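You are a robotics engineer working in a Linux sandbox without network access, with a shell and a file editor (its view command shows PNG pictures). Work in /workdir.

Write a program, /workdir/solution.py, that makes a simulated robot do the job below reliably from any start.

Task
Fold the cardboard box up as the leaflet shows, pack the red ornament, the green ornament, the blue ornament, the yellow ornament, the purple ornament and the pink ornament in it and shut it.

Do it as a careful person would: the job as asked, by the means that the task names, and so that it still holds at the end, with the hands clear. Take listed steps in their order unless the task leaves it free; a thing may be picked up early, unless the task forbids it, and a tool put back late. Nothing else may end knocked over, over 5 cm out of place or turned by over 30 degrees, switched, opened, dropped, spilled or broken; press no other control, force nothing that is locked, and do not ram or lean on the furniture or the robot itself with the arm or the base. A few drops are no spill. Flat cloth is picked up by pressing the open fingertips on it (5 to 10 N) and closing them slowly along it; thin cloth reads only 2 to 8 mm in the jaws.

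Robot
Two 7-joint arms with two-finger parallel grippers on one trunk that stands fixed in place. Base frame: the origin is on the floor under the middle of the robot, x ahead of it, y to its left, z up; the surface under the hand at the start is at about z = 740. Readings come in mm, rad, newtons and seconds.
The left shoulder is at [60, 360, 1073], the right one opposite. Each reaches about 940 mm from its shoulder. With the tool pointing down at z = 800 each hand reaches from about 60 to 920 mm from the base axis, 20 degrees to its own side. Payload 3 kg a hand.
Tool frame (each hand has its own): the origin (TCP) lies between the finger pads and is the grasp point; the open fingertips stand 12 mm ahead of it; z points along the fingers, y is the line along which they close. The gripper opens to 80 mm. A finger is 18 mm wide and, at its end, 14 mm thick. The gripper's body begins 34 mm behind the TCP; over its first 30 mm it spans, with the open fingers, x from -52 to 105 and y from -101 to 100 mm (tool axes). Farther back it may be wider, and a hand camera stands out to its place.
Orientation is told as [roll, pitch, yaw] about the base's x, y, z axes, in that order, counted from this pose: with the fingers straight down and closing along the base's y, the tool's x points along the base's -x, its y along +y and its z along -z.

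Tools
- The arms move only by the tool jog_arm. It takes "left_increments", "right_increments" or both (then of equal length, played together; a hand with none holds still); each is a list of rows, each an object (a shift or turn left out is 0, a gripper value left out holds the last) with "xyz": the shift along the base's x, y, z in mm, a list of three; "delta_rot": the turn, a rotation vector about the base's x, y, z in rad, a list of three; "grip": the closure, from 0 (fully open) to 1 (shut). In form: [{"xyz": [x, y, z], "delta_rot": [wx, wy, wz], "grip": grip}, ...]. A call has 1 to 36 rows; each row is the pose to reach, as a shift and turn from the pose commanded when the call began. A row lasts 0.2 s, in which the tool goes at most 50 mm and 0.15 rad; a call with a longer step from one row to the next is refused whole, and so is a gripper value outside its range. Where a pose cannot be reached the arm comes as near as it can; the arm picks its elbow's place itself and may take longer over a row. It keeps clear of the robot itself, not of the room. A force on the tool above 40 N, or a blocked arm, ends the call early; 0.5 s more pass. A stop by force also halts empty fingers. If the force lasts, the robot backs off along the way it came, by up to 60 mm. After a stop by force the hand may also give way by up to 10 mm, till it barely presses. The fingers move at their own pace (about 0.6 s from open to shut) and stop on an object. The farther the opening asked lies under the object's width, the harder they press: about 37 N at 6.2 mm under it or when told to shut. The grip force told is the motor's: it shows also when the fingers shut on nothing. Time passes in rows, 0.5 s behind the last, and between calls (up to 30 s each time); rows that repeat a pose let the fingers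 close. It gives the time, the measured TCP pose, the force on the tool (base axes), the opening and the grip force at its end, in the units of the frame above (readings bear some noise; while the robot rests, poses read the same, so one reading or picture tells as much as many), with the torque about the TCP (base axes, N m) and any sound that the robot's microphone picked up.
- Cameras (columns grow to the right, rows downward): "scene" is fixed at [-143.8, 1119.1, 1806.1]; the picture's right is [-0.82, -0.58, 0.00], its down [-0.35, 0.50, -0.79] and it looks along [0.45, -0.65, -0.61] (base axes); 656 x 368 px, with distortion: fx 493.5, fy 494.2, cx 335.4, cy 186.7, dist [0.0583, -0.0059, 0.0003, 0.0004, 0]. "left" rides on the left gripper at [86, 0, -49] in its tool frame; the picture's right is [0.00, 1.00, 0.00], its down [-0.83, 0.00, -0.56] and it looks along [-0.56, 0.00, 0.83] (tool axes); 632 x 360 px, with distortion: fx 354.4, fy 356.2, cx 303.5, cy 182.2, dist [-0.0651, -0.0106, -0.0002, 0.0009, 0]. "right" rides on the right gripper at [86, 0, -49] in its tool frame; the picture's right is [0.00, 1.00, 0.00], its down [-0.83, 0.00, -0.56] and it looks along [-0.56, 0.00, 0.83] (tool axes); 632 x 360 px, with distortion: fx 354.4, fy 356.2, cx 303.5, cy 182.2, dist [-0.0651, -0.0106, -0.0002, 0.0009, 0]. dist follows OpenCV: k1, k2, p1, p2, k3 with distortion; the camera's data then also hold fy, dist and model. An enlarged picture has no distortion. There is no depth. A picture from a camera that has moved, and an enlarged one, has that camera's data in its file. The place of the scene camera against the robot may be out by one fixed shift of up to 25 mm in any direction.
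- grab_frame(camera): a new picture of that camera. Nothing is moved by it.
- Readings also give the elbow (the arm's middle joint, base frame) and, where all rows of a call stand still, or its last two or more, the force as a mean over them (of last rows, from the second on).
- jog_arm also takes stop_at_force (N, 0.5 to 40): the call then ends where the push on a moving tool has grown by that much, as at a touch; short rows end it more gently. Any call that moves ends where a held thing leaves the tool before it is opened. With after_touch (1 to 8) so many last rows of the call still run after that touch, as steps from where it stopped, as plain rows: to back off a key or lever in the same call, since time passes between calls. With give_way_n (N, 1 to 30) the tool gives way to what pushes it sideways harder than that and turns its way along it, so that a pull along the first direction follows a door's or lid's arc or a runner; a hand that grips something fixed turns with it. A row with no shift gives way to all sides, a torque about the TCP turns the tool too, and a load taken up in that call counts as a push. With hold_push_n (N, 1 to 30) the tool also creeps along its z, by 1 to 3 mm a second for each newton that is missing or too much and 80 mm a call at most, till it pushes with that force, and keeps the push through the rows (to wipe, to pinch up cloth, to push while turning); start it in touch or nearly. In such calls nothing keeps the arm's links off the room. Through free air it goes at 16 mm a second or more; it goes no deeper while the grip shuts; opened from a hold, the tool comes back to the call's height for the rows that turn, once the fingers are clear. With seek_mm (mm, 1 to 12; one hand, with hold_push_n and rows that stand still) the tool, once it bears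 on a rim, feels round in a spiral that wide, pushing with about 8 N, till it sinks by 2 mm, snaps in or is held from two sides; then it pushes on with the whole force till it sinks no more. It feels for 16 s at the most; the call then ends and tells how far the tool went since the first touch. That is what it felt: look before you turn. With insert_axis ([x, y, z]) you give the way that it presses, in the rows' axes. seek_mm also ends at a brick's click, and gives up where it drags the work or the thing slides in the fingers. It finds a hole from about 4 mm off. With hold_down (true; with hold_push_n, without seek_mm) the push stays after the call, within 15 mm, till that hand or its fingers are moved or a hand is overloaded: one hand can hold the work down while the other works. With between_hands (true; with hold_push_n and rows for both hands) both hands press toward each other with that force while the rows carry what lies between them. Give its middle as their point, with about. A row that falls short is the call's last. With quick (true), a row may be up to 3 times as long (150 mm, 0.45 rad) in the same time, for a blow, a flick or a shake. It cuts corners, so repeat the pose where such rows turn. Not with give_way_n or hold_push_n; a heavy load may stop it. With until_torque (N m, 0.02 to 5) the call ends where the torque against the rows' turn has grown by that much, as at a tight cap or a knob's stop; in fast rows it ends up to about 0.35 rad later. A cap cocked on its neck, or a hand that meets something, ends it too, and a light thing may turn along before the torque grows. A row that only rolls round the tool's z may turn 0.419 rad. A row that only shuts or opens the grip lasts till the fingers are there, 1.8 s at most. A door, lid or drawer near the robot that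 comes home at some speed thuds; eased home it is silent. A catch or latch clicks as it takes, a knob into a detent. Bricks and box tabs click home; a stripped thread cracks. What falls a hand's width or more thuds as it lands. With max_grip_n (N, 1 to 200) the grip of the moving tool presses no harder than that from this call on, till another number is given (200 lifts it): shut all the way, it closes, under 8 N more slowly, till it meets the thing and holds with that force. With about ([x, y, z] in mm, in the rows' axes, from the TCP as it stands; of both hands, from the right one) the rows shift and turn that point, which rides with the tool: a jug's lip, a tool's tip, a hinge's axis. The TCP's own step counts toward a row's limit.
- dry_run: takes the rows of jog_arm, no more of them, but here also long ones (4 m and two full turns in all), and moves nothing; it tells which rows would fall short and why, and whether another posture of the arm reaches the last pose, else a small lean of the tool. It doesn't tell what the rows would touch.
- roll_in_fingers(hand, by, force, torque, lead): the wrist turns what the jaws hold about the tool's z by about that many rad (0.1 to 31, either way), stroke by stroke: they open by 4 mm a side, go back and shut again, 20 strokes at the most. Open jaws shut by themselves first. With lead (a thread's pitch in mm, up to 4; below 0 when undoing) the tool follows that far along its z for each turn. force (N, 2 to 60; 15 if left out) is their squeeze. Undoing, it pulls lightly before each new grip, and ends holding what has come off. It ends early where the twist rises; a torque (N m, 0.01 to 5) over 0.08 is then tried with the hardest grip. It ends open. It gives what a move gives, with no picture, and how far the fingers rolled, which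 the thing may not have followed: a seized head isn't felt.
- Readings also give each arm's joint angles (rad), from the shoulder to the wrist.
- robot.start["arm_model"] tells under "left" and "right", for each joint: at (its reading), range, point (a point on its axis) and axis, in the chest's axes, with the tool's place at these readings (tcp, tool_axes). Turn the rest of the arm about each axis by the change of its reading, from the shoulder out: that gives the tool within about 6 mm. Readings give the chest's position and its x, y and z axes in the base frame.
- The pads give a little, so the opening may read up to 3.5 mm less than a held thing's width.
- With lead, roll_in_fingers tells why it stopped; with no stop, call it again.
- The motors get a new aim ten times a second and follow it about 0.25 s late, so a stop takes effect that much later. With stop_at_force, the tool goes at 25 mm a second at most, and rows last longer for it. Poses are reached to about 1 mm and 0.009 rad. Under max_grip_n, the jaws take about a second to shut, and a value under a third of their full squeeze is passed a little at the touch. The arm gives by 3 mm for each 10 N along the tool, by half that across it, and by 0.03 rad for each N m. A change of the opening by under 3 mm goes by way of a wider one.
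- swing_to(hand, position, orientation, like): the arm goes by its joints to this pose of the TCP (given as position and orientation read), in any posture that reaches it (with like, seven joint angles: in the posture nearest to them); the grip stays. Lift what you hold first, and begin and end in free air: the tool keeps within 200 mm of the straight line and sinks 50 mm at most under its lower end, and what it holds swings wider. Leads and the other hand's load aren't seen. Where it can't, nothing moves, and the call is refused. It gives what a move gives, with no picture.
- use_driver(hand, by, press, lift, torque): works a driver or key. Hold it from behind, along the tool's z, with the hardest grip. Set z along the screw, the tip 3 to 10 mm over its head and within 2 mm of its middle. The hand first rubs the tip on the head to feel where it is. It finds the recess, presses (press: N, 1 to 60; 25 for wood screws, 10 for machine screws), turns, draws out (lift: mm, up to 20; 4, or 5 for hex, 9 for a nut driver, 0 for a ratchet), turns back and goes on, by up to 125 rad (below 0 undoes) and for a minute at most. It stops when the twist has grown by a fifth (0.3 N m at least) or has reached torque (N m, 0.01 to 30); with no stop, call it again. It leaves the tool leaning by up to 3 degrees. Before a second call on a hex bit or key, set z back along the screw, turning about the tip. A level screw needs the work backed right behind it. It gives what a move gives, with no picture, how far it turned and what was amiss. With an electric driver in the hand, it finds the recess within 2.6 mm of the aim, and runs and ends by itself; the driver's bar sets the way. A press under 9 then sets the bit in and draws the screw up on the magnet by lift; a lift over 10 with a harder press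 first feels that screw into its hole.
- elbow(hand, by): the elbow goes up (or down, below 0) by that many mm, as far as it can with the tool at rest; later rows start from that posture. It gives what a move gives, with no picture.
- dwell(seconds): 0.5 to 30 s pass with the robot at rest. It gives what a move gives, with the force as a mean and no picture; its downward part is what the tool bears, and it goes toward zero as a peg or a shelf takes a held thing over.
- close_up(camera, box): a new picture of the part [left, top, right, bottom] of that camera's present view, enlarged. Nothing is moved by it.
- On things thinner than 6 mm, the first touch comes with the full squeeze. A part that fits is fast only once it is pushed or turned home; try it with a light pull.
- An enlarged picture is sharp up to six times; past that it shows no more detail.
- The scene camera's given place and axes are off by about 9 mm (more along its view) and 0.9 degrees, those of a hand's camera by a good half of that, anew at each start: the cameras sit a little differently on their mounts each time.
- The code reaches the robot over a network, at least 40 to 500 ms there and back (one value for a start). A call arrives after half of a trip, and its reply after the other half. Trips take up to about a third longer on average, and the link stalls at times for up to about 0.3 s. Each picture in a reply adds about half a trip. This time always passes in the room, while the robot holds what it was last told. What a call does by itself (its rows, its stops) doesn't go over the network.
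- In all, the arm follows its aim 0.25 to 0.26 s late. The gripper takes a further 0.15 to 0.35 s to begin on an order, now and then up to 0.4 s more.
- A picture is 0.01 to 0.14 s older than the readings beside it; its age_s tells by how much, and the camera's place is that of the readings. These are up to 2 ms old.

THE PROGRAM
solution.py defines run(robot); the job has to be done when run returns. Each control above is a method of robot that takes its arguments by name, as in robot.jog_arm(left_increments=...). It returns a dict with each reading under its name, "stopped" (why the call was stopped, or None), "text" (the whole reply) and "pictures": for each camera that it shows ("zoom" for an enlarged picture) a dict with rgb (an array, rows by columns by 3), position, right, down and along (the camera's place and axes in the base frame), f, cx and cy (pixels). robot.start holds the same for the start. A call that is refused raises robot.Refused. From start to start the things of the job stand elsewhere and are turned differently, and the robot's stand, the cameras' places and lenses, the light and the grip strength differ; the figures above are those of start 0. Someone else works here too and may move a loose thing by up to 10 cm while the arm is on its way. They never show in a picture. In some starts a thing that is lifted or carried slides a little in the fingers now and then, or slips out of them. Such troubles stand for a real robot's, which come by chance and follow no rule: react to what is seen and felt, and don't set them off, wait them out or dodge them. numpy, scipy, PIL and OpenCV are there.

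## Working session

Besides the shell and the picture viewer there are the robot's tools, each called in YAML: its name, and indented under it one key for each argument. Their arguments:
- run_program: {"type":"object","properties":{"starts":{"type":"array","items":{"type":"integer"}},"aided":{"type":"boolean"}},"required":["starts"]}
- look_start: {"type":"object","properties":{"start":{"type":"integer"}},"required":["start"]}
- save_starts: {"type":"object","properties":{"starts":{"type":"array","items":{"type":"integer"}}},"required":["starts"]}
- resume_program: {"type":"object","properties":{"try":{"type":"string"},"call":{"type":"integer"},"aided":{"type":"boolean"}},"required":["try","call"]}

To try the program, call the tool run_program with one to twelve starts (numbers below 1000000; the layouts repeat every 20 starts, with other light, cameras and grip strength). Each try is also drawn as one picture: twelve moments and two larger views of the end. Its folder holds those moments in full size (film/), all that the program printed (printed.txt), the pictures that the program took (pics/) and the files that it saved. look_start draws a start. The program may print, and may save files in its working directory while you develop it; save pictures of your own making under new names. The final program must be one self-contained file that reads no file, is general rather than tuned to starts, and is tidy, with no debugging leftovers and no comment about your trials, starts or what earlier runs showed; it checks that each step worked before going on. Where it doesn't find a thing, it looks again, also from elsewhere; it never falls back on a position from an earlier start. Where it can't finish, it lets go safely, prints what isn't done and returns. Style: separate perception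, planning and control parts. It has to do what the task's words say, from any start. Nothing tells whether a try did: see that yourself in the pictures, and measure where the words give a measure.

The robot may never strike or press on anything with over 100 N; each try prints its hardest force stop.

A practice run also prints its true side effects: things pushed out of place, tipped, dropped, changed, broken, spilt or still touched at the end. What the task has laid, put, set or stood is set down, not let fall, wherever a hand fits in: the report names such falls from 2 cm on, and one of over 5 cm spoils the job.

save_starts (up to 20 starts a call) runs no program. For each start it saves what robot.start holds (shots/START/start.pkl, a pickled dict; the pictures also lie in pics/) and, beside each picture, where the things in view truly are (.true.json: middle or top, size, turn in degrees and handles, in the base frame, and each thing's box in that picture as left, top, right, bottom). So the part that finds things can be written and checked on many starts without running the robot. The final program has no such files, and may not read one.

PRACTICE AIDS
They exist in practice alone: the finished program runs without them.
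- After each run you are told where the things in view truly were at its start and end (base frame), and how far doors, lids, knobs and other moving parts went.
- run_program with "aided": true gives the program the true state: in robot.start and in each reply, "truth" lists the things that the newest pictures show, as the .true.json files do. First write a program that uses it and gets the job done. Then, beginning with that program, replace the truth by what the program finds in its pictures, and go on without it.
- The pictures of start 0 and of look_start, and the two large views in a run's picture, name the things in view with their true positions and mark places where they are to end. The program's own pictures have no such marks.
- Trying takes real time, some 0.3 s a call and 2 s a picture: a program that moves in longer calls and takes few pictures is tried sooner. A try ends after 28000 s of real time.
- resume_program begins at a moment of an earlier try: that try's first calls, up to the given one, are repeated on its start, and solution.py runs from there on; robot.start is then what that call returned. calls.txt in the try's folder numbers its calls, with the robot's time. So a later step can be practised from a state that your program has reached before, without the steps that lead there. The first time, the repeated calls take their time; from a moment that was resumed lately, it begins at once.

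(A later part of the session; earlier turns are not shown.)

run_program:
  starts: [0,1,2,3,4,6,7,8]
  aided: true

```text
start 0: the program ran to its end; ended at 93 s after 70 calls; force stops 1, the hardest at 40 N; side effects: none; picture: runs/067_start0/film.png
truly, at the start (base frame, mm): cardboard box middle [513.0, 139.0, 741.0], turned -89.0 degrees; red ornament middle [434.0, -52.0, 754.0], turned -90.0 degrees; cardboard box inside top [515.0, 139.0, 743.0], turned -89.0 degrees; green ornament middle [434.0, -128.0, 754.0], turned -73.0 degrees; blue ornament middle [510.0, -52.0, 754.0], turned -56.0 degrees; yellow ornament middle [510.0, -128.0, 754.0], turned -39.0 degrees; purple ornament middle [586.0, -52.0, 754.0], turned -22.0 degrees; pink ornament middle [586.0, -128.0, 754.0], turned -5.0 degrees; cardboard box left side middle [512.0, 245.0, 741.0], turned to 0.0 degrees (shut 90.0, open 0.0); cardboard box left front ear middle [422.0, 244.0, 741.0], turned to 0.0 degrees (shut 90.0, open 0.0); cardboard box left back ear middle [600.0, 246.0, 741.0], turned to 0.0 degrees (shut 90.0, open 0.0); blue t-shirt middle [477.0, -310.0, 766.0]; cardboard box front wall middle [424.0, 138.0, 741.0], turned to -0.0 degrees (shut 90.0, open 0.0); cardboard box back wall middle [602.0, 140.0, 741.0], turned to -0.0 degrees (shut 90.0, open 0.0); cardboard box wall top middle [402.0, 138.0, 741.0], turned to -0.0 degrees (shut 90.0, open 0.0); folded red t-shirt middle [713.0, -272.0, 770.0], turned -89.0 degrees
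truly, at the end (base frame, mm): cardboard box middle [494.0, 147.0, 742.0], turned -91.0 degrees; red ornament middle [434.0, -52.0, 754.0], turned -90.0 degrees; cardboard box inside top [495.0, 147.0, 743.0], turned -91.0 degrees; green ornament middle [434.0, -128.0, 754.0], turned -73.0 degrees; blue ornament middle [510.0, -52.0, 754.0], turned -56.0 degrees; yellow ornament middle [510.0, -128.0, 754.0], turned -39.0 degrees; purple ornament middle [586.0, -52.0, 754.0], turned -22.0 degrees; pink ornament middle [586.0, -128.0, 754.0], turned -5.0 degrees; cardboard box right side middle [492.0, 47.0, 756.0], turned to 49.4 degrees (shut 90.0, open 0.0); cardboard box left side middle [496.0, 252.0, 747.0], turned to 16.5 degrees (shut 90.0, open 0.0); cardboard box right back ear middle [580.0, 46.0, 756.0], turned to 0.1 degrees (shut 90.0, open 0.0); cardboard box left back ear middle [584.0, 250.0, 747.0], turned to 0.1 degrees (shut 90.0, open 0.0); cardboard box right front ear middle [402.0, 49.0, 756.0], turned to -0.0 degrees (shut 90.0, open 0.0); drying board middle [510.0, -90.0, 743.0], turned -90.0 degrees; cardboard box left front ear middle [406.0, 254.0, 747.0], turned to -0.1 degrees (shut 90.0, open 0.0); cardboard box back wall middle [582.0, 145.0, 742.0], turned to -0.0 degrees (shut 90.0, open 0.0)
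truly, parts that move: cardboard box left side turns from 90 (shut) to 0 (open) degrees: 0 at the start, 0 to 22.8 on the way, 16.5 at the end; cardboard box left front ear turns from 90 (shut) to 0 (open) degrees: 0 at the start, -0.1 to 0.1 on the way, -0.1 at the end; cardboard box left back ear turns from 90 (shut) to 0 (open) degrees: 0 at the start, 0 to 0.1 on the way, 0.1 at the end; cardboard box front wall turns from 90 (shut) to 0 (open) degrees: -0 at the start, -0 to 0.2 on the way, 0.2 at the end; cardboard box back wall turns from 90 (shut) to 0 (open) degrees: -0 at the start, -0.2 to -0 on the way, -0 at the end; cardboard box wall top turns from 90 (shut) to 0 (open) degrees: -0 at the start, -0 to -0 on the way, -0 at the end; cardboard box inner wall turns from 90 (shut) to 0 (open) degrees: 0 at the start, 0 to 0 on the way, 0 at the end; cardboard box right side turns from 90 (shut) to 0 (open) degrees: 0 at the start, 0 to 50.1 on the way, 49.4 at the end
23 lift_sides Try 1: the arm was stopped: stopped in row 19 (left hand): the force on the tool passed its limit at 40 N (the readings are from after the stop); the commanded pose is now the measured one.
40 lift_sides Try 2: the left side stands at 16 degrees.
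55 lift_sides Try 3: the left side stands at 16 degrees.
70 lift_sides Try 4: the left side stands at 17 degrees.
70 lift_sides TROUBLE it went wrong 4 times

start 1: the program ran to its end; ended at 582 s after 356 calls; force stops 1, the hardest at 40 N; side effects: none; picture: runs/067_start1/film.png
truly, at the start (base frame, mm): cardboard box middle [458.0, 119.0, 741.0], turned -102.0 degrees; red ornament middle [376.0, -87.0, 754.0], turned -87.0 degrees; cardboard box inside top [460.0, 119.0, 743.0], turned -102.0 degrees; green ornament middle [380.0, -163.0, 754.0], turned -70.0 degrees; blue ornament middle [452.0, -83.0, 754.0], turned -53.0 degrees; yellow ornament middle [456.0, -159.0, 754.0], turned -36.0 degrees; purple ornament middle [528.0, -79.0, 754.0], turned -19.0 degrees; pink ornament middle [532.0, -155.0, 754.0], turned -2.0 degrees; folded red t-shirt middle [663.0, -322.0, 770.0], turned -89.0 degrees; folded red t-shirt middle [657.0, -318.0, 750.0], turned -91.0 degrees; blue t-shirt middle [427.0, -360.0, 766.0]; drying board middle [454.0, -121.0, 743.0], turned -87.0 degrees; grey tray middle [418.0, -360.0, 760.0], turned 90.0 degrees; cardboard box left back ear middle [566.0, 205.0, 741.0], turned to 0.0 degrees (shut 90.0, open 0.0); cardboard box left lid wing middle [649.0, 177.0, 741.0], turned to 0.0 degrees (shut 90.0, open 0.0); cardboard box right lid wing middle [609.0, -11.0, 741.0], turned to 0.0 degrees (shut 90.0, open 0.0)
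truly, at the end (base frame, mm): cardboard box middle [458.0, 106.0, 741.0], turned -93.0 degrees; red ornament middle [459.0, 98.0, 751.0], turned -152.0 degrees; cardboard box inside top [459.0, 106.0, 743.0], turned -93.0 degrees; green ornament middle [498.0, 127.0, 751.0], turned -85.0 degrees; blue ornament middle [495.0, 67.0, 751.0], turned -134.0 degrees; yellow ornament middle [468.0, 163.0, 751.0], turned 14.0 degrees; purple ornament middle [524.0, -74.0, 754.0], turned -22.0 degrees; pink ornament middle [532.0, -155.0, 754.0], turned -2.0 degrees; cardboard box right lid wing middle [590.0, 8.0, 823.0], turned to 50.8 degrees (shut 90.0, open 0.0); drying board middle [454.0, -121.0, 743.0], turned -87.0 degrees; cardboard box right back ear middle [518.0, 39.0, 761.0], turned to 94.6 degrees (shut 90.0, open 0.0); cardboard box right side middle [453.0, 20.0, 761.0], turned to 89.7 degrees (shut 90.0, open 0.0); cardboard box back wall middle [541.0, 102.0, 755.0], turned to 43.8 degrees (shut 90.0, open 0.0); cardboard box lid middle [601.0, 99.0, 813.0], turned to 0.5 degrees (shut 90.0, open 0.0); cardboard box lid flap middle [644.0, 97.0, 873.0], turned to 54.7 degrees (shut 90.0, open 0.0); cardboard box wall top middle [392.0, 110.0, 781.0], turned to 82.2 degrees (shut 90.0, open 0.0)
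truly, parts that move: cardboard box left back ear turns from 90 (shut) to 0 (open) degrees: 0 at the start, -52.9 to 164 on the way, 95.4 at the end; cardboard box left lid wing turns from 90 (shut) to 0 (open) degrees: 0 at the start, -0.1 to 99.7 on the way, 50.9 at the end; cardboard box right lid wing turns from 90 (shut) to 0 (open) degrees: 0 at the start, -0.5 to 99.4 on the way, 50.8 at the end; cardboard box right back ear turns from 90 (shut) to 0 (open) degrees: 0 at the start, -50.4 to 162.8 on the way, 94.6 at the end; cardboard box left front ear turns from 90 (shut) to 0 (open) degrees: 0 at the start, -52.5 to 155.1 on the way, 89.5 at the end; cardboard box right side turns from 90 (shut) to 0 (open) degrees: 0 at the start, 0 to 154.9 on the way, 89.7 at the end; cardboard box left side turns from 90 (shut) to 0 (open) degrees: 0 at the start, 0 to 155.7 on the way, 89.7 at the end; cardboard box right front ear turns from 90 (shut) to 0 (open) degrees: 0 at the start, -50 to 157.5 on the way, 89.5 at the end
23 lift_sides Try 1: the arm was stopped: stopped in row 3 (left hand): the force on the tool passed its limit at 40 N (the readings are from after the stop); the commanded pose is now the measured one.
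184 bend_by_grip left flap Try 1: the flap stands at 27 degrees.
275 pack_all Try 1: the box is not where it was.
302 pack_all Try 2: the box is not where it was.
329 pack_all Try 3: the box is not where it was.
356 pack_all Try 4: the box is not where it was.
356 pack_all TROUBLE it went wrong 4 times

start 2: the program ran to its end; ended at 181 s after 102 calls; force stops 4, the hardest at 42 N; side effects: ornament box left front ear is still touched; picture: runs/067_start2/film.png
truly, at the start (base frame, mm): cardboard box middle [386.0, 134.0, 741.0], turned -72.0 degrees; red ornament middle [334.0, -52.0, 754.0], turned -90.0 degrees; cardboard box inside top [388.0, 135.0, 743.0], turned -72.0 degrees; green ornament middle [334.0, -128.0, 754.0], turned -73.0 degrees; blue ornament middle [410.0, -52.0, 754.0], turned -56.0 degrees; yellow ornament middle [410.0, -128.0, 754.0], turned -39.0 degrees; purple ornament middle [486.0, -52.0, 754.0], turned -22.0 degrees; pink ornament middle [486.0, -128.0, 754.0], turned -5.0 degrees; folded red t-shirt middle [613.0, -272.0, 770.0], turned -89.0 degrees; folded red t-shirt middle [607.0, -268.0, 750.0], turned -91.0 degrees; cardboard box lid middle [550.0, 187.0, 741.0], turned to 0.0 degrees (shut 90.0, open 0.0); cardboard box right lid wing middle [582.0, 96.0, 741.0], turned to 0.0 degrees (shut 90.0, open 0.0); cardboard box back wall middle [470.0, 162.0, 741.0], turned to -0.0 degrees (shut 90.0, open 0.0); blue t-shirt middle [377.0, -310.0, 766.0]; cardboard box right back ear middle [502.0, 61.0, 741.0], turned to 0.0 degrees (shut 90.0, open 0.0); cardboard box lid flap middle [625.0, 211.0, 741.0], turned to 0.0 degrees (shut 90.0, open 0.0)
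truly, at the end (base frame, mm): cardboard box middle [414.0, 138.0, 742.0], turned -88.0 degrees; red ornament middle [334.0, -52.0, 754.0], turned -90.0 degrees; cardboard box inside top [416.0, 138.0, 743.0], turned -88.0 degrees; green ornament middle [334.0, -128.0, 754.0], turned -73.0 degrees; blue ornament middle [410.0, -52.0, 754.0], turned -56.0 degrees; purple ornament middle [486.0, -52.0, 754.0], turned -22.0 degrees; cardboard box left front ear middle [326.0, 209.0, 760.0], turned to 30.6 degrees (shut 90.0, open 0.0); cardboard box right back ear middle [502.0, 43.0, 761.0], turned to -29.2 degrees (shut 90.0, open 0.0); cardboard box wall top middle [303.0, 135.0, 742.0], turned to 1.2 degrees (shut 90.0, open 0.0); cardboard box inner wall middle [280.0, 134.0, 743.0], turned to 0.0 degrees (shut 90.0, open 0.0); cardboard box front wall middle [325.0, 136.0, 742.0], turned to 0.6 degrees (shut 90.0, open 0.0); cardboard box back wall middle [503.0, 141.0, 742.0], turned to -0.0 degrees (shut 90.0, open 0.0); cardboard box right side middle [417.0, 52.0, 761.0], turned to 91.0 degrees (shut 90.0, open 0.0); cardboard box left side middle [412.0, 223.0, 761.0], turned to 93.2 degrees (shut 90.0, open 0.0); cardboard box lid middle [586.0, 143.0, 741.0], turned to 0.0 degrees (shut 90.0, open 0.0); cardboard box right lid wing middle [592.0, 47.0, 742.0], turned to 0.2 degrees (shut 90.0, open 0.0)
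truly, parts that move: cardboard box lid turns from 90 (shut) to 0 (open) degrees: 0 at the start, 0 to 0 on the way, 0 at the end; cardboard box right lid wing turns from 90 (shut) to 0 (open) degrees: 0 at the start, 0 to 0.2 on the way, 0.2 at the end; cardboard box back wall turns from 90 (shut) to 0 (open) degrees: -0 at the start, -2 to 0.3 on the way, -0 at the end; cardboard box right back ear turns from 90 (shut) to 0 (open) degrees: 0 at the start, -58.9 to 0.3 on the way, -29.2 at the end; cardboard box lid flap turns from 90 (shut) to 0 (open) degrees: 0 at the start, 0 to 0 on the way, 0 at the end; cardboard box front wall turns from 90 (shut) to 0 (open) degrees: -0 at the start, -0 to 1.9 on the way, 0.6 at the end; cardboard box wall top turns from 90 (shut) to 0 (open) degrees: -0 at the start, -0 to 1.2 on the way, 1.2 at the end; cardboard box inner wall turns from 90 (shut) to 0 (open) degrees: 0 at the start, 0 to 0 on the way, 0 at the end
13 lift_sides Try 1: the arm was stopped: stopped in row 5 (left hand): the force on the tool passed its limit at 40 N (the readings are from after the stop); the commanded pose is now the measured one.
25 lift_sides Try 2: the arm was stopped: stopped in row 10 (left hand): the force on the tool passed its limit at 40 N (the readings are from after the stop); the commanded pose is now the measured one.
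56 crease_sides Try 1: the arm was stopped: stopped in row 31 (left hand): the force on the tool passed its limit at 42 N (the readings are from after the stop); the commanded pose is now the measured one.
67 crease_sides Try 2: the arm was stopped: stopped in row 31 (left hand): the force on the tool passed its limit at 42 N (the readings are from after the stop); the commanded pose is now the measured one.
92 fold_ear left -1 Try 1: the arm was stopped: a place is out of reach.
96 fold_ear left -1 Try 2: the arm was stopped: stopped in row 2 (left hand): the arm was blocked (hand on something outside); the commanded pose is now the measured one.
99 fold_ear left -1 Try 3: the arm was stopped: stopped in row 1 (left hand): the arm was blocked (hand on something outside); the commanded pose is now the measured one.
102 fold_ear left -1 Try 4: the arm was stopped: stopped in row 1 (left hand): the arm was blocked (hand on something outside); the commanded pose is now the measured one.
102 fold_ear left -1 TROUBLE it went wrong 4 times

start 3: the program ran to its end; ended at 77 s after 61 calls; force stops 0; side effects: none; picture: runs/067_start3/film.png
truly, at the start (base frame, mm): cardboard box middle [524.0, 150.0, 741.0], turned -96.0 degrees; red ornament middle [423.0, -48.0, 754.0], turned -90.0 degrees; cardboard box inside top [525.0, 150.0, 743.0], turned -96.0 degrees; green ornament middle [423.0, -124.0, 754.0], turned -73.0 degrees; blue ornament middle [499.0, -48.0, 754.0], turned -56.0 degrees; yellow ornament middle [499.0, -124.0, 754.0], turned -39.0 degrees; purple ornament middle [575.0, -48.0, 754.0], turned -22.0 degrees; pink ornament middle [575.0, -124.0, 754.0], turned -5.0 degrees; blue t-shirt middle [477.0, -310.0, 766.0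]; grey tray middle [468.0, -310.0, 760.0], turned 90.0 degrees; drying board middle [499.0, -86.0, 743.0], turned -90.0 degrees; folded red t-shirt middle [713.0, -272.0, 770.0], turned -89.0 degrees; folded red t-shirt middle [707.0, -268.0, 750.0], turned -91.0 degrees; cardboard box left side middle [536.0, 256.0, 741.0], turned to 0.0 degrees (shut 90.0, open 0.0); cardboard box left back ear middle [623.0, 245.0, 741.0], turned to 0.0 degrees (shut 90.0, open 0.0); cardboard box back wall middle [612.0, 140.0, 741.0], turned to 0.0 degrees (shut 90.0, open 0.0)
truly, at the end (base frame, mm): cardboard box middle [506.0, 150.0, 742.0], turned -91.0 degrees; red ornament middle [423.0, -48.0, 754.0], turned -90.0 degrees; cardboard box inside top [508.0, 150.0, 743.0], turned -91.0 degrees; blue ornament middle [499.0, -48.0, 754.0], turned -56.0 degrees; purple ornament middle [575.0, -48.0, 754.0], turned -22.0 degrees; cardboard box left side middle [509.0, 254.0, 751.0], turned to 30.1 degrees (shut 90.0, open 0.0); cardboard box right side middle [504.0, 46.0, 751.0], turned to 28.3 degrees (shut 90.0, open 0.0); cardboard box left back ear middle [596.0, 251.0, 751.0], turned to 0.2 degrees (shut 90.0, open 0.0); cardboard box left front ear middle [419.0, 255.0, 751.0], turned to 0.2 degrees (shut 90.0, open 0.0); cardboard box right back ear middle [592.0, 45.0, 751.0], turned to 0.3 degrees (shut 90.0, open 0.0); cardboard box right front ear middle [414.0, 48.0, 751.0], turned to 0.4 degrees (shut 90.0, open 0.0); drying board middle [499.0, -86.0, 743.0], turned -90.0 degrees; green t-shirt middle [501.0, 434.0, 766.0]; cream tray middle [510.0, 435.0, 760.0], turned -90.0 degrees; cardboard box front wall middle [418.0, 152.0, 742.0], turned to 0.0 degrees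 (shut 90.0, open 0.0); cardboard box back wall middle [595.0, 148.0, 742.0], turned to 0.0 degrees (shut 90.0, open 0.0)
truly, parts that move: cardboard box left side turns from 90 (shut) to 0 (open) degrees: 0 at the start, 0 to 30.1 on the way, 30.1 at the end; cardboard box left back ear turns from 90 (shut) to 0 (open) degrees: 0 at the start, 0 to 0.2 on the way, 0.2 at the end; cardboard box back wall turns from 90 (shut) to 0 (open) degrees: 0 at the start, 0 to 0 on the way, 0 at the end; cardboard box right back ear turns from 90 (shut) to 0 (open) degrees: 0 at the start, 0 to 0.3 on the way, 0.3 at the end; cardboard box right side turns from 90 (shut) to 0 (open) degrees: 0 at the start, 0 to 28.3 on the way, 28.3 at the end; cardboard box right lid wing turns from 90 (shut) to 0 (open) degrees: 0 at the start, 0 to 0 on the way, 0 at the end; cardboard box left front ear turns from 90 (shut) to 0 (open) degrees: -0 at the start, -0 to 0.2 on the way, 0.2 at the end; cardboard box right front ear turns from 90 (shut) to 0 (open) degrees: -0 at the start, -0 to 0.4 on the way, 0.4 at the end
31 crease_sides Try 1: the box is not where it was.
41 crease_sides Try 2: the box is not where it was.
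51 crease_sides Try 3: the box is not where it was.
61 crease_sides Try 4: the box is not where it was.
61 crease_sides TROUBLE it went wrong 4 times

start 4: the program ran to its end; ended at 78 s after 61 calls; force stops 0; side effects: none; picture: runs/067_start4/film.png
truly, at the start (base frame, mm): cardboard box middle [391.0, 154.0, 741.0], turned -82.0 degrees; red ornament middle [364.0, -40.0, 754.0], turned -84.0 degrees; cardboard box inside top [392.0, 155.0, 743.0], turned -82.0 degrees; green ornament middle [372.0, -116.0, 754.0], turned -67.0 degrees; blue ornament middle [439.0, -32.0, 754.0], turned -50.0 degrees; yellow ornament middle [448.0, -107.0, 754.0], turned -33.0 degrees; purple ornament middle [515.0, -23.0, 754.0], turned -16.0 degrees; pink ornament middle [523.0, -99.0, 754.0], turned 1.0 degrees; cardboard box left lid wing middle [550.0, 274.0, 741.0], turned to 0.0 degrees (shut 90.0, open 0.0); cardboard box lid middle [561.0, 178.0, 741.0], turned to 0.0 degrees (shut 90.0, open 0.0); cardboard box left back ear middle [463.0, 272.0, 741.0], turned to 0.0 degrees (shut 90.0, open 0.0); cardboard box back wall middle [479.0, 167.0, 741.0], turned to -0.0 degrees (shut 90.0, open 0.0); blue t-shirt middle [377.0, -310.0, 766.0]; cardboard box lid flap middle [640.0, 190.0, 741.0], turned to 0.0 degrees (shut 90.0, open 0.0); folded red t-shirt middle [613.0, -272.0, 770.0], turned -89.0 degrees; grey tray middle [368.0, -310.0, 760.0], turned 90.0 degrees
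truly, at the end (base frame, mm): cardboard box middle [408.0, 160.0, 741.0], turned -88.0 degrees; red ornament middle [364.0, -40.0, 754.0], turned -84.0 degrees; cardboard box inside top [410.0, 160.0, 743.0], turned -88.0 degrees; blue ornament middle [439.0, -32.0, 754.0], turned -50.0 degrees; purple ornament middle [515.0, -23.0, 754.0], turned -16.0 degrees; cardboard box left side middle [405.0, 263.0, 752.0], turned to 31.0 degrees (shut 90.0, open 0.0); cardboard box right side middle [412.0, 56.0, 751.0], turned to 28.7 degrees (shut 90.0, open 0.0); cardboard box left back ear middle [493.0, 266.0, 752.0], turned to 0.4 degrees (shut 90.0, open 0.0); cardboard box right back ear middle [500.0, 59.0, 751.0], turned to 0.4 degrees (shut 90.0, open 0.0); cardboard box left front ear middle [315.0, 260.0, 752.0], turned to 0.4 degrees (shut 90.0, open 0.0); cardboard box right front ear middle [322.0, 53.0, 751.0], turned to 0.1 degrees (shut 90.0, open 0.0); drying board middle [444.0, -70.0, 743.0], turned -84.0 degrees; green t-shirt middle [401.0, 434.0, 766.0]; cream tray middle [410.0, 435.0, 760.0], turned -90.0 degrees; cardboard box back wall middle [497.0, 163.0, 741.0], turned to -0.0 degrees (shut 90.0, open 0.0); cardboard box front wall middle [320.0, 157.0, 742.0], turned to 0.1 degrees (shut 90.0, open 0.0)
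truly, parts that move: cardboard box left lid wing turns from 90 (shut) to 0 (open) degrees: 0 at the start, 0 to 0 on the way, 0 at the end; cardboard box lid turns from 90 (shut) to 0 (open) degrees: 0 at the start, 0 to 0 on the way, 0 at the end; cardboard box left back ear turns from 90 (shut) to 0 (open) degrees: 0 at the start, 0 to 0.4 on the way, 0.4 at the end; cardboard box back wall turns from 90 (shut) to 0 (open) degrees: -0 at the start, -0 to -0 on the way, -0 at the end; cardboard box lid flap turns from 90 (shut) to 0 (open) degrees: 0 at the start, 0 to 0 on the way, 0 at the end; cardboard box front wall turns from 90 (shut) to 0 (open) degrees: -0 at the start, -0 to 0.1 on the way, 0.1 at the end; cardboard box wall top turns from 90 (shut) to 0 (open) degrees: -0 at the start, -0 to -0 on the way, -0 at the end; cardboard box inner wall turns from 90 (shut) to 0 (open) degrees: 0 at the start, 0 to 0 on the way, 0 at the end
31 crease_sides Try 1: the box is not where it was.
41 crease_sides Try 2: the box is not where it was.
51 crease_sides Try 3: the box is not where it was.
61 crease_sides Try 4: the box is not where it was.
61 crease_sides TROUBLE it went wrong 4 times

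start 6: the program ran to its end; ended at 100 s after 76 calls; force stops 0; side effects: none; picture: runs/067_start6/film.png
truly, at the start (base frame, mm): cardboard box middle [388.0, 148.0, 741.0], turned -103.0 degrees; red ornament middle [403.0, -45.0, 754.0], turned -91.0 degrees; cardboard box inside top [389.0, 147.0, 743.0], turned -103.0 degrees; green ornament middle [402.0, -121.0, 754.0], turned -74.0 degrees; blue ornament middle [479.0, -46.0, 754.0], turned -57.0 degrees; yellow ornament middle [479.0, -122.0, 754.0], turned -40.0 degrees; purple ornament middle [555.0, -47.0, 754.0], turned -23.0 degrees; pink ornament middle [554.0, -123.0, 754.0], turned -6.0 degrees; folded red t-shirt middle [663.0, -272.0, 770.0], turned -89.0 degrees; cardboard box lid middle [556.0, 110.0, 741.0], turned to -0.0 degrees (shut 90.0, open 0.0); cardboard box left lid wing middle [579.0, 204.0, 741.0], turned to 0.0 degrees (shut 90.0, open 0.0); cardboard box back wall middle [474.0, 128.0, 741.0], turned to -0.0 degrees (shut 90.0, open 0.0); cardboard box lid flap middle [633.0, 93.0, 741.0], turned to 0.0 degrees (shut 90.0, open 0.0); folded red t-shirt middle [657.0, -268.0, 750.0], turned -91.0 degrees; cardboard box left back ear middle [496.0, 232.0, 741.0], turned to 0.0 degrees (shut 90.0, open 0.0); blue t-shirt middle [427.0, -310.0, 766.0]
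truly, at the end (base frame, mm): cardboard box middle [463.0, 150.0, 742.0], turned -90.0 degrees; red ornament middle [403.0, -45.0, 754.0], turned -91.0 degrees; cardboard box inside top [464.0, 150.0, 743.0], turned -90.0 degrees; blue ornament middle [479.0, -46.0, 754.0], turned -57.0 degrees; purple ornament middle [555.0, -47.0, 754.0], turned -23.0 degrees; cardboard box left side middle [463.0, 253.0, 751.0], turned to 29.2 degrees (shut 90.0, open 0.0); cardboard box right side middle [463.0, 46.0, 751.0], turned to 30.1 degrees (shut 90.0, open 0.0); cardboard box left back ear middle [551.0, 253.0, 751.0], turned to 0.4 degrees (shut 90.0, open 0.0); cardboard box right front ear middle [373.0, 47.0, 751.0], turned to 0.5 degrees (shut 90.0, open 0.0); cardboard box left front ear middle [373.0, 253.0, 751.0], turned to 0.5 degrees (shut 90.0, open 0.0); cardboard box right back ear middle [551.0, 47.0, 751.0], turned to 0.3 degrees (shut 90.0, open 0.0); drying board middle [479.0, -84.0, 743.0], turned -91.0 degrees; green t-shirt middle [451.0, 434.0, 766.0]; cream tray middle [460.0, 435.0, 760.0], turned -90.0 degrees; cardboard box back wall middle [551.0, 150.0, 741.0], turned to -0.0 degrees (shut 90.0, open 0.0); cardboard box front wall middle [374.0, 150.0, 742.0], turned to 0.3 degrees (shut 90.0, open 0.0)
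truly, parts that move: cardboard box lid turns from 90 (shut) to 0 (open) degrees: -0 at the start, -0 to -0 on the way, -0 at the end; cardboard box left lid wing turns from 90 (shut) to 0 (open) degrees: 0 at the start, 0 to 0 on the way, 0 at the end; cardboard box back wall turns from 90 (shut) to 0 (open) degrees: -0 at the start, -0 to -0 on the way, -0 at the end; cardboard box lid flap turns from 90 (shut) to 0 (open) degrees: 0 at the start, 0 to 0 on the way, 0 at the end; cardboard box left back ear turns from 90 (shut) to 0 (open) degrees: 0 at the start, 0 to 0.4 on the way, 0.4 at the end; cardboard box front wall turns from 90 (shut) to 0 (open) degrees: -0 at the start, -0 to 0.3 on the way, 0.3 at the end; cardboard box wall top turns from 90 (shut) to 0 (open) degrees: -0 at the start, -0 to -0 on the way, -0 at the end; cardboard box inner wall turns from 90 (shut) to 0 (open) degrees: -0 at the start, -0 to -0 on the way, -0 at the end
18 lift_sides Try 1: the blank did not come along.
46 crease_sides Try 1: the box is not where it was.
56 crease_sides Try 2: the box is not where it was.
66 crease_sides Try 3: the box is not where it was.
76 crease_sides Try 4: the box is not where it was.
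76 crease_sides TROUBLE it went wrong 4 times

start 7: the program ran to its end; ended at 570 s after 305 calls; force stops 0; side effects: none; picture: runs/067_start7/film.png
truly, at the start (base frame, mm): cardboard box middle [459.0, 135.0, 741.0], turned -80.0 degrees; red ornament middle [410.0, -44.0, 754.0], turned -83.0 degrees; cardboard box inside top [461.0, 135.0, 743.0], turned -80.0 degrees; green ornament middle [419.0, -119.0, 754.0], turned -66.0 degrees; blue ornament middle [485.0, -35.0, 754.0], turned -49.0 degrees; yellow ornament middle [494.0, -110.0, 754.0], turned -32.0 degrees; purple ornament middle [561.0, -26.0, 754.0], turned -15.0 degrees; pink ornament middle [570.0, -102.0, 754.0], turned 2.0 degrees; folded red t-shirt middle [663.0, -272.0, 770.0], turned -89.0 degrees; cardboard box left back ear middle [527.0, 255.0, 741.0], turned to 0.0 degrees (shut 90.0, open 0.0); cardboard box left lid wing middle [614.0, 261.0, 741.0], turned to 0.0 degrees (shut 90.0, open 0.0); folded red t-shirt middle [657.0, -268.0, 750.0], turned -91.0 degrees; blue t-shirt middle [427.0, -310.0, 766.0]; cardboard box left side middle [440.0, 240.0, 741.0], turned to 0.0 degrees (shut 90.0, open 0.0); green t-shirt middle [451.0, 434.0, 766.0]; cardboard box back wall middle [546.0, 151.0, 741.0], turned to -0.0 degrees (shut 90.0, open 0.0)
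truly, at the end (base frame, mm): cardboard box middle [460.0, 151.0, 741.0], turned -88.0 degrees; red ornament middle [462.0, 144.0, 751.0], turned -151.0 degrees; cardboard box inside top [461.0, 151.0, 743.0], turned -88.0 degrees; green ornament middle [496.0, 174.0, 751.0], turned -80.0 degrees; blue ornament middle [500.0, 115.0, 751.0], turned -129.0 degrees; yellow ornament middle [466.0, 209.0, 751.0], turned 11.0 degrees; purple ornament middle [429.0, 180.0, 751.0], turned -65.0 degrees; pink ornament middle [449.0, 101.0, 751.0], turned 14.0 degrees; cardboard box wall top middle [394.0, 149.0, 781.0], turned to 82.6 degrees (shut 90.0, open 0.0); cardboard box front wall middle [390.0, 149.0, 761.0], turned to 89.3 degrees (shut 90.0, open 0.0); cardboard box inner wall middle [398.0, 149.0, 762.0], turned to 96.2 degrees (shut 90.0, open 0.0); cardboard box lid flap middle [642.0, 157.0, 876.0], turned to 53.9 degrees (shut 90.0, open 0.0); cardboard box left front ear middle [392.0, 211.0, 761.0], turned to 89.5 degrees (shut 90.0, open 0.0); cardboard box left lid wing middle [592.0, 247.0, 825.0], turned to 51.2 degrees (shut 90.0, open 0.0); cardboard box left side middle [457.0, 238.0, 761.0], turned to 89.8 degrees (shut 90.0, open 0.0); cardboard box right side middle [463.0, 65.0, 761.0], turned to 90.1 degrees (shut 90.0, open 0.0)
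truly, parts that move: cardboard box left back ear turns from 90 (shut) to 0 (open) degrees: 0 at the start, -55.5 to 162.4 on the way, 94.7 at the end; cardboard box left lid wing turns from 90 (shut) to 0 (open) degrees: 0 at the start, -0.1 to 99.5 on the way, 51.2 at the end; cardboard box left side turns from 90 (shut) to 0 (open) degrees: 0 at the start, 0 to 156.4 on the way, 89.8 at the end; cardboard box back wall turns from 90 (shut) to 0 (open) degrees: -0 at the start, -0 to 43.7 on the way, 43.7 at the end; cardboard box inner wall turns from 90 (shut) to 0 (open) degrees: 0 at the start, -0.6 to 110.5 on the way, 96.2 at the end; cardboard box wall top turns from 90 (shut) to 0 (open) degrees: -0 at the start, -0.9 to 98.3 on the way, 82.6 at the end; cardboard box front wall turns from 90 (shut) to 0 (open) degrees: -0 at the start, -0 to 90.8 on the way, 89.3 at the end; cardboard box right front ear turns from 90 (shut) to 0 (open) degrees: 0 at the start, -48.9 to 157.7 on the way, 89.5 at the end
263 put_wings_in Try 1: the box is not where it was.
277 put_wings_in Try 2: the box is not where it was.
291 put_wings_in Try 3: the box is not where it was.
305 put_wings_in Try 4: the box is not where it was.
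305 put_wings_in TROUBLE it went wrong 4 times

start 8: the program ran to its end; ended at 78 s after 61 calls; force stops 0; side effects: none; picture: runs/067_start8/film.png
truly, at the start (base frame, mm): cardboard box middle [412.0, 119.0, 741.0], turned -95.0 degrees; red ornament middle [421.0, -87.0, 754.0], turned -92.0 degrees; cardboard box inside top [414.0, 119.0, 743.0], turned -95.0 degrees; green ornament middle [418.0, -163.0, 754.0], turned -75.0 degrees; blue ornament middle [497.0, -90.0, 754.0], turned -58.0 degrees; yellow ornament middle [494.0, -166.0, 754.0], turned -41.0 degrees; purple ornament middle [573.0, -93.0, 754.0], turned -24.0 degrees; pink ornament middle [570.0, -169.0, 754.0], turned -7.0 degrees; cardboard box left back ear middle [510.0, 216.0, 741.0], turned to 0.0 degrees (shut 90.0, open 0.0); cardboard box left lid wing middle [595.0, 199.0, 741.0], turned to 0.0 degrees (shut 90.0, open 0.0); cardboard box left side middle [422.0, 225.0, 741.0], turned to 0.0 degrees (shut 90.0, open 0.0); cardboard box lid middle [584.0, 103.0, 741.0], turned to -0.0 degrees (shut 90.0, open 0.0); cardboard box back wall middle [501.0, 111.0, 741.0], turned to -0.0 degrees (shut 90.0, open 0.0); green t-shirt middle [451.0, 384.0, 766.0]; cream tray middle [460.0, 385.0, 760.0], turned -90.0 degrees; cardboard box lid flap middle [663.0, 96.0, 741.0], turned to 0.0 degrees (shut 90.0, open 0.0)
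truly, at the end (base frame, mm): cardboard box middle [450.0, 108.0, 742.0], turned -90.0 degrees; red ornament middle [421.0, -87.0, 754.0], turned -92.0 degrees; cardboard box inside top [452.0, 108.0, 743.0], turned -90.0 degrees; blue ornament middle [497.0, -90.0, 754.0], turned -58.0 degrees; purple ornament middle [573.0, -93.0, 754.0], turned -24.0 degrees; cardboard box left side middle [450.0, 211.0, 751.0], turned to 29.7 degrees (shut 90.0, open 0.0); cardboard box right side middle [450.0, 4.0, 751.0], turned to 29.0 degrees (shut 90.0, open 0.0); cardboard box left back ear middle [538.0, 211.0, 751.0], turned to 0.3 degrees (shut 90.0, open 0.0); cardboard box right back ear middle [538.0, 4.0, 751.0], turned to 0.3 degrees (shut 90.0, open 0.0); cardboard box right front ear middle [360.0, 4.0, 751.0], turned to 0.1 degrees (shut 90.0, open 0.0); cardboard box left front ear middle [360.0, 211.0, 751.0], turned to 0.2 degrees (shut 90.0, open 0.0); drying board middle [496.0, -128.0, 743.0], turned -92.0 degrees; green t-shirt middle [451.0, 384.0, 766.0]; cream tray middle [460.0, 385.0, 760.0], turned -90.0 degrees; cardboard box back wall middle [539.0, 108.0, 741.0], turned to -0.0 degrees (shut 90.0, open 0.0); cardboard box front wall middle [361.0, 108.0, 742.0], turned to 0.1 degrees (shut 90.0, open 0.0)
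truly, parts that move: cardboard box left back ear turns from 90 (shut) to 0 (open) degrees: 0 at the start, 0 to 0.3 on the way, 0.3 at the end; cardboard box left lid wing turns from 90 (shut) to 0 (open) degrees: 0 at the start, 0 to 0 on the way, 0 at the end; cardboard box left side turns from 90 (shut) to 0 (open) degrees: 0 at the start, 0 to 29.7 on the way, 29.7 at the end; cardboard box lid turns from 90 (shut) to 0 (open) degrees: -0 at the start, -0 to -0 on the way, -0 at the end; cardboard box back wall turns from 90 (shut) to 0 (open) degrees: -0 at the start, -0 to -0 on the way, -0 at the end; cardboard box lid flap turns from 90 (shut) to 0 (open) degrees: 0 at the start, 0 to 0 on the way, 0 at the end; cardboard box wall top turns from 90 (shut) to 0 (open) degrees: -0 at the start, -0 to -0 on the way, -0 at the end; cardboard box inner wall turns from 90 (shut) to 0 (open) degrees: -0 at the start, -0 to -0 on the way, -0 at the end
31 crease_sides Try 1: the box is not where it was.
41 crease_sides Try 2: the box is not where it was.
51 crease_sides Try 3: the box is not where it was.
61 crease_sides Try 4: the box is not where it was.
61 crease_sides TROUBLE it went wrong 4 times
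```

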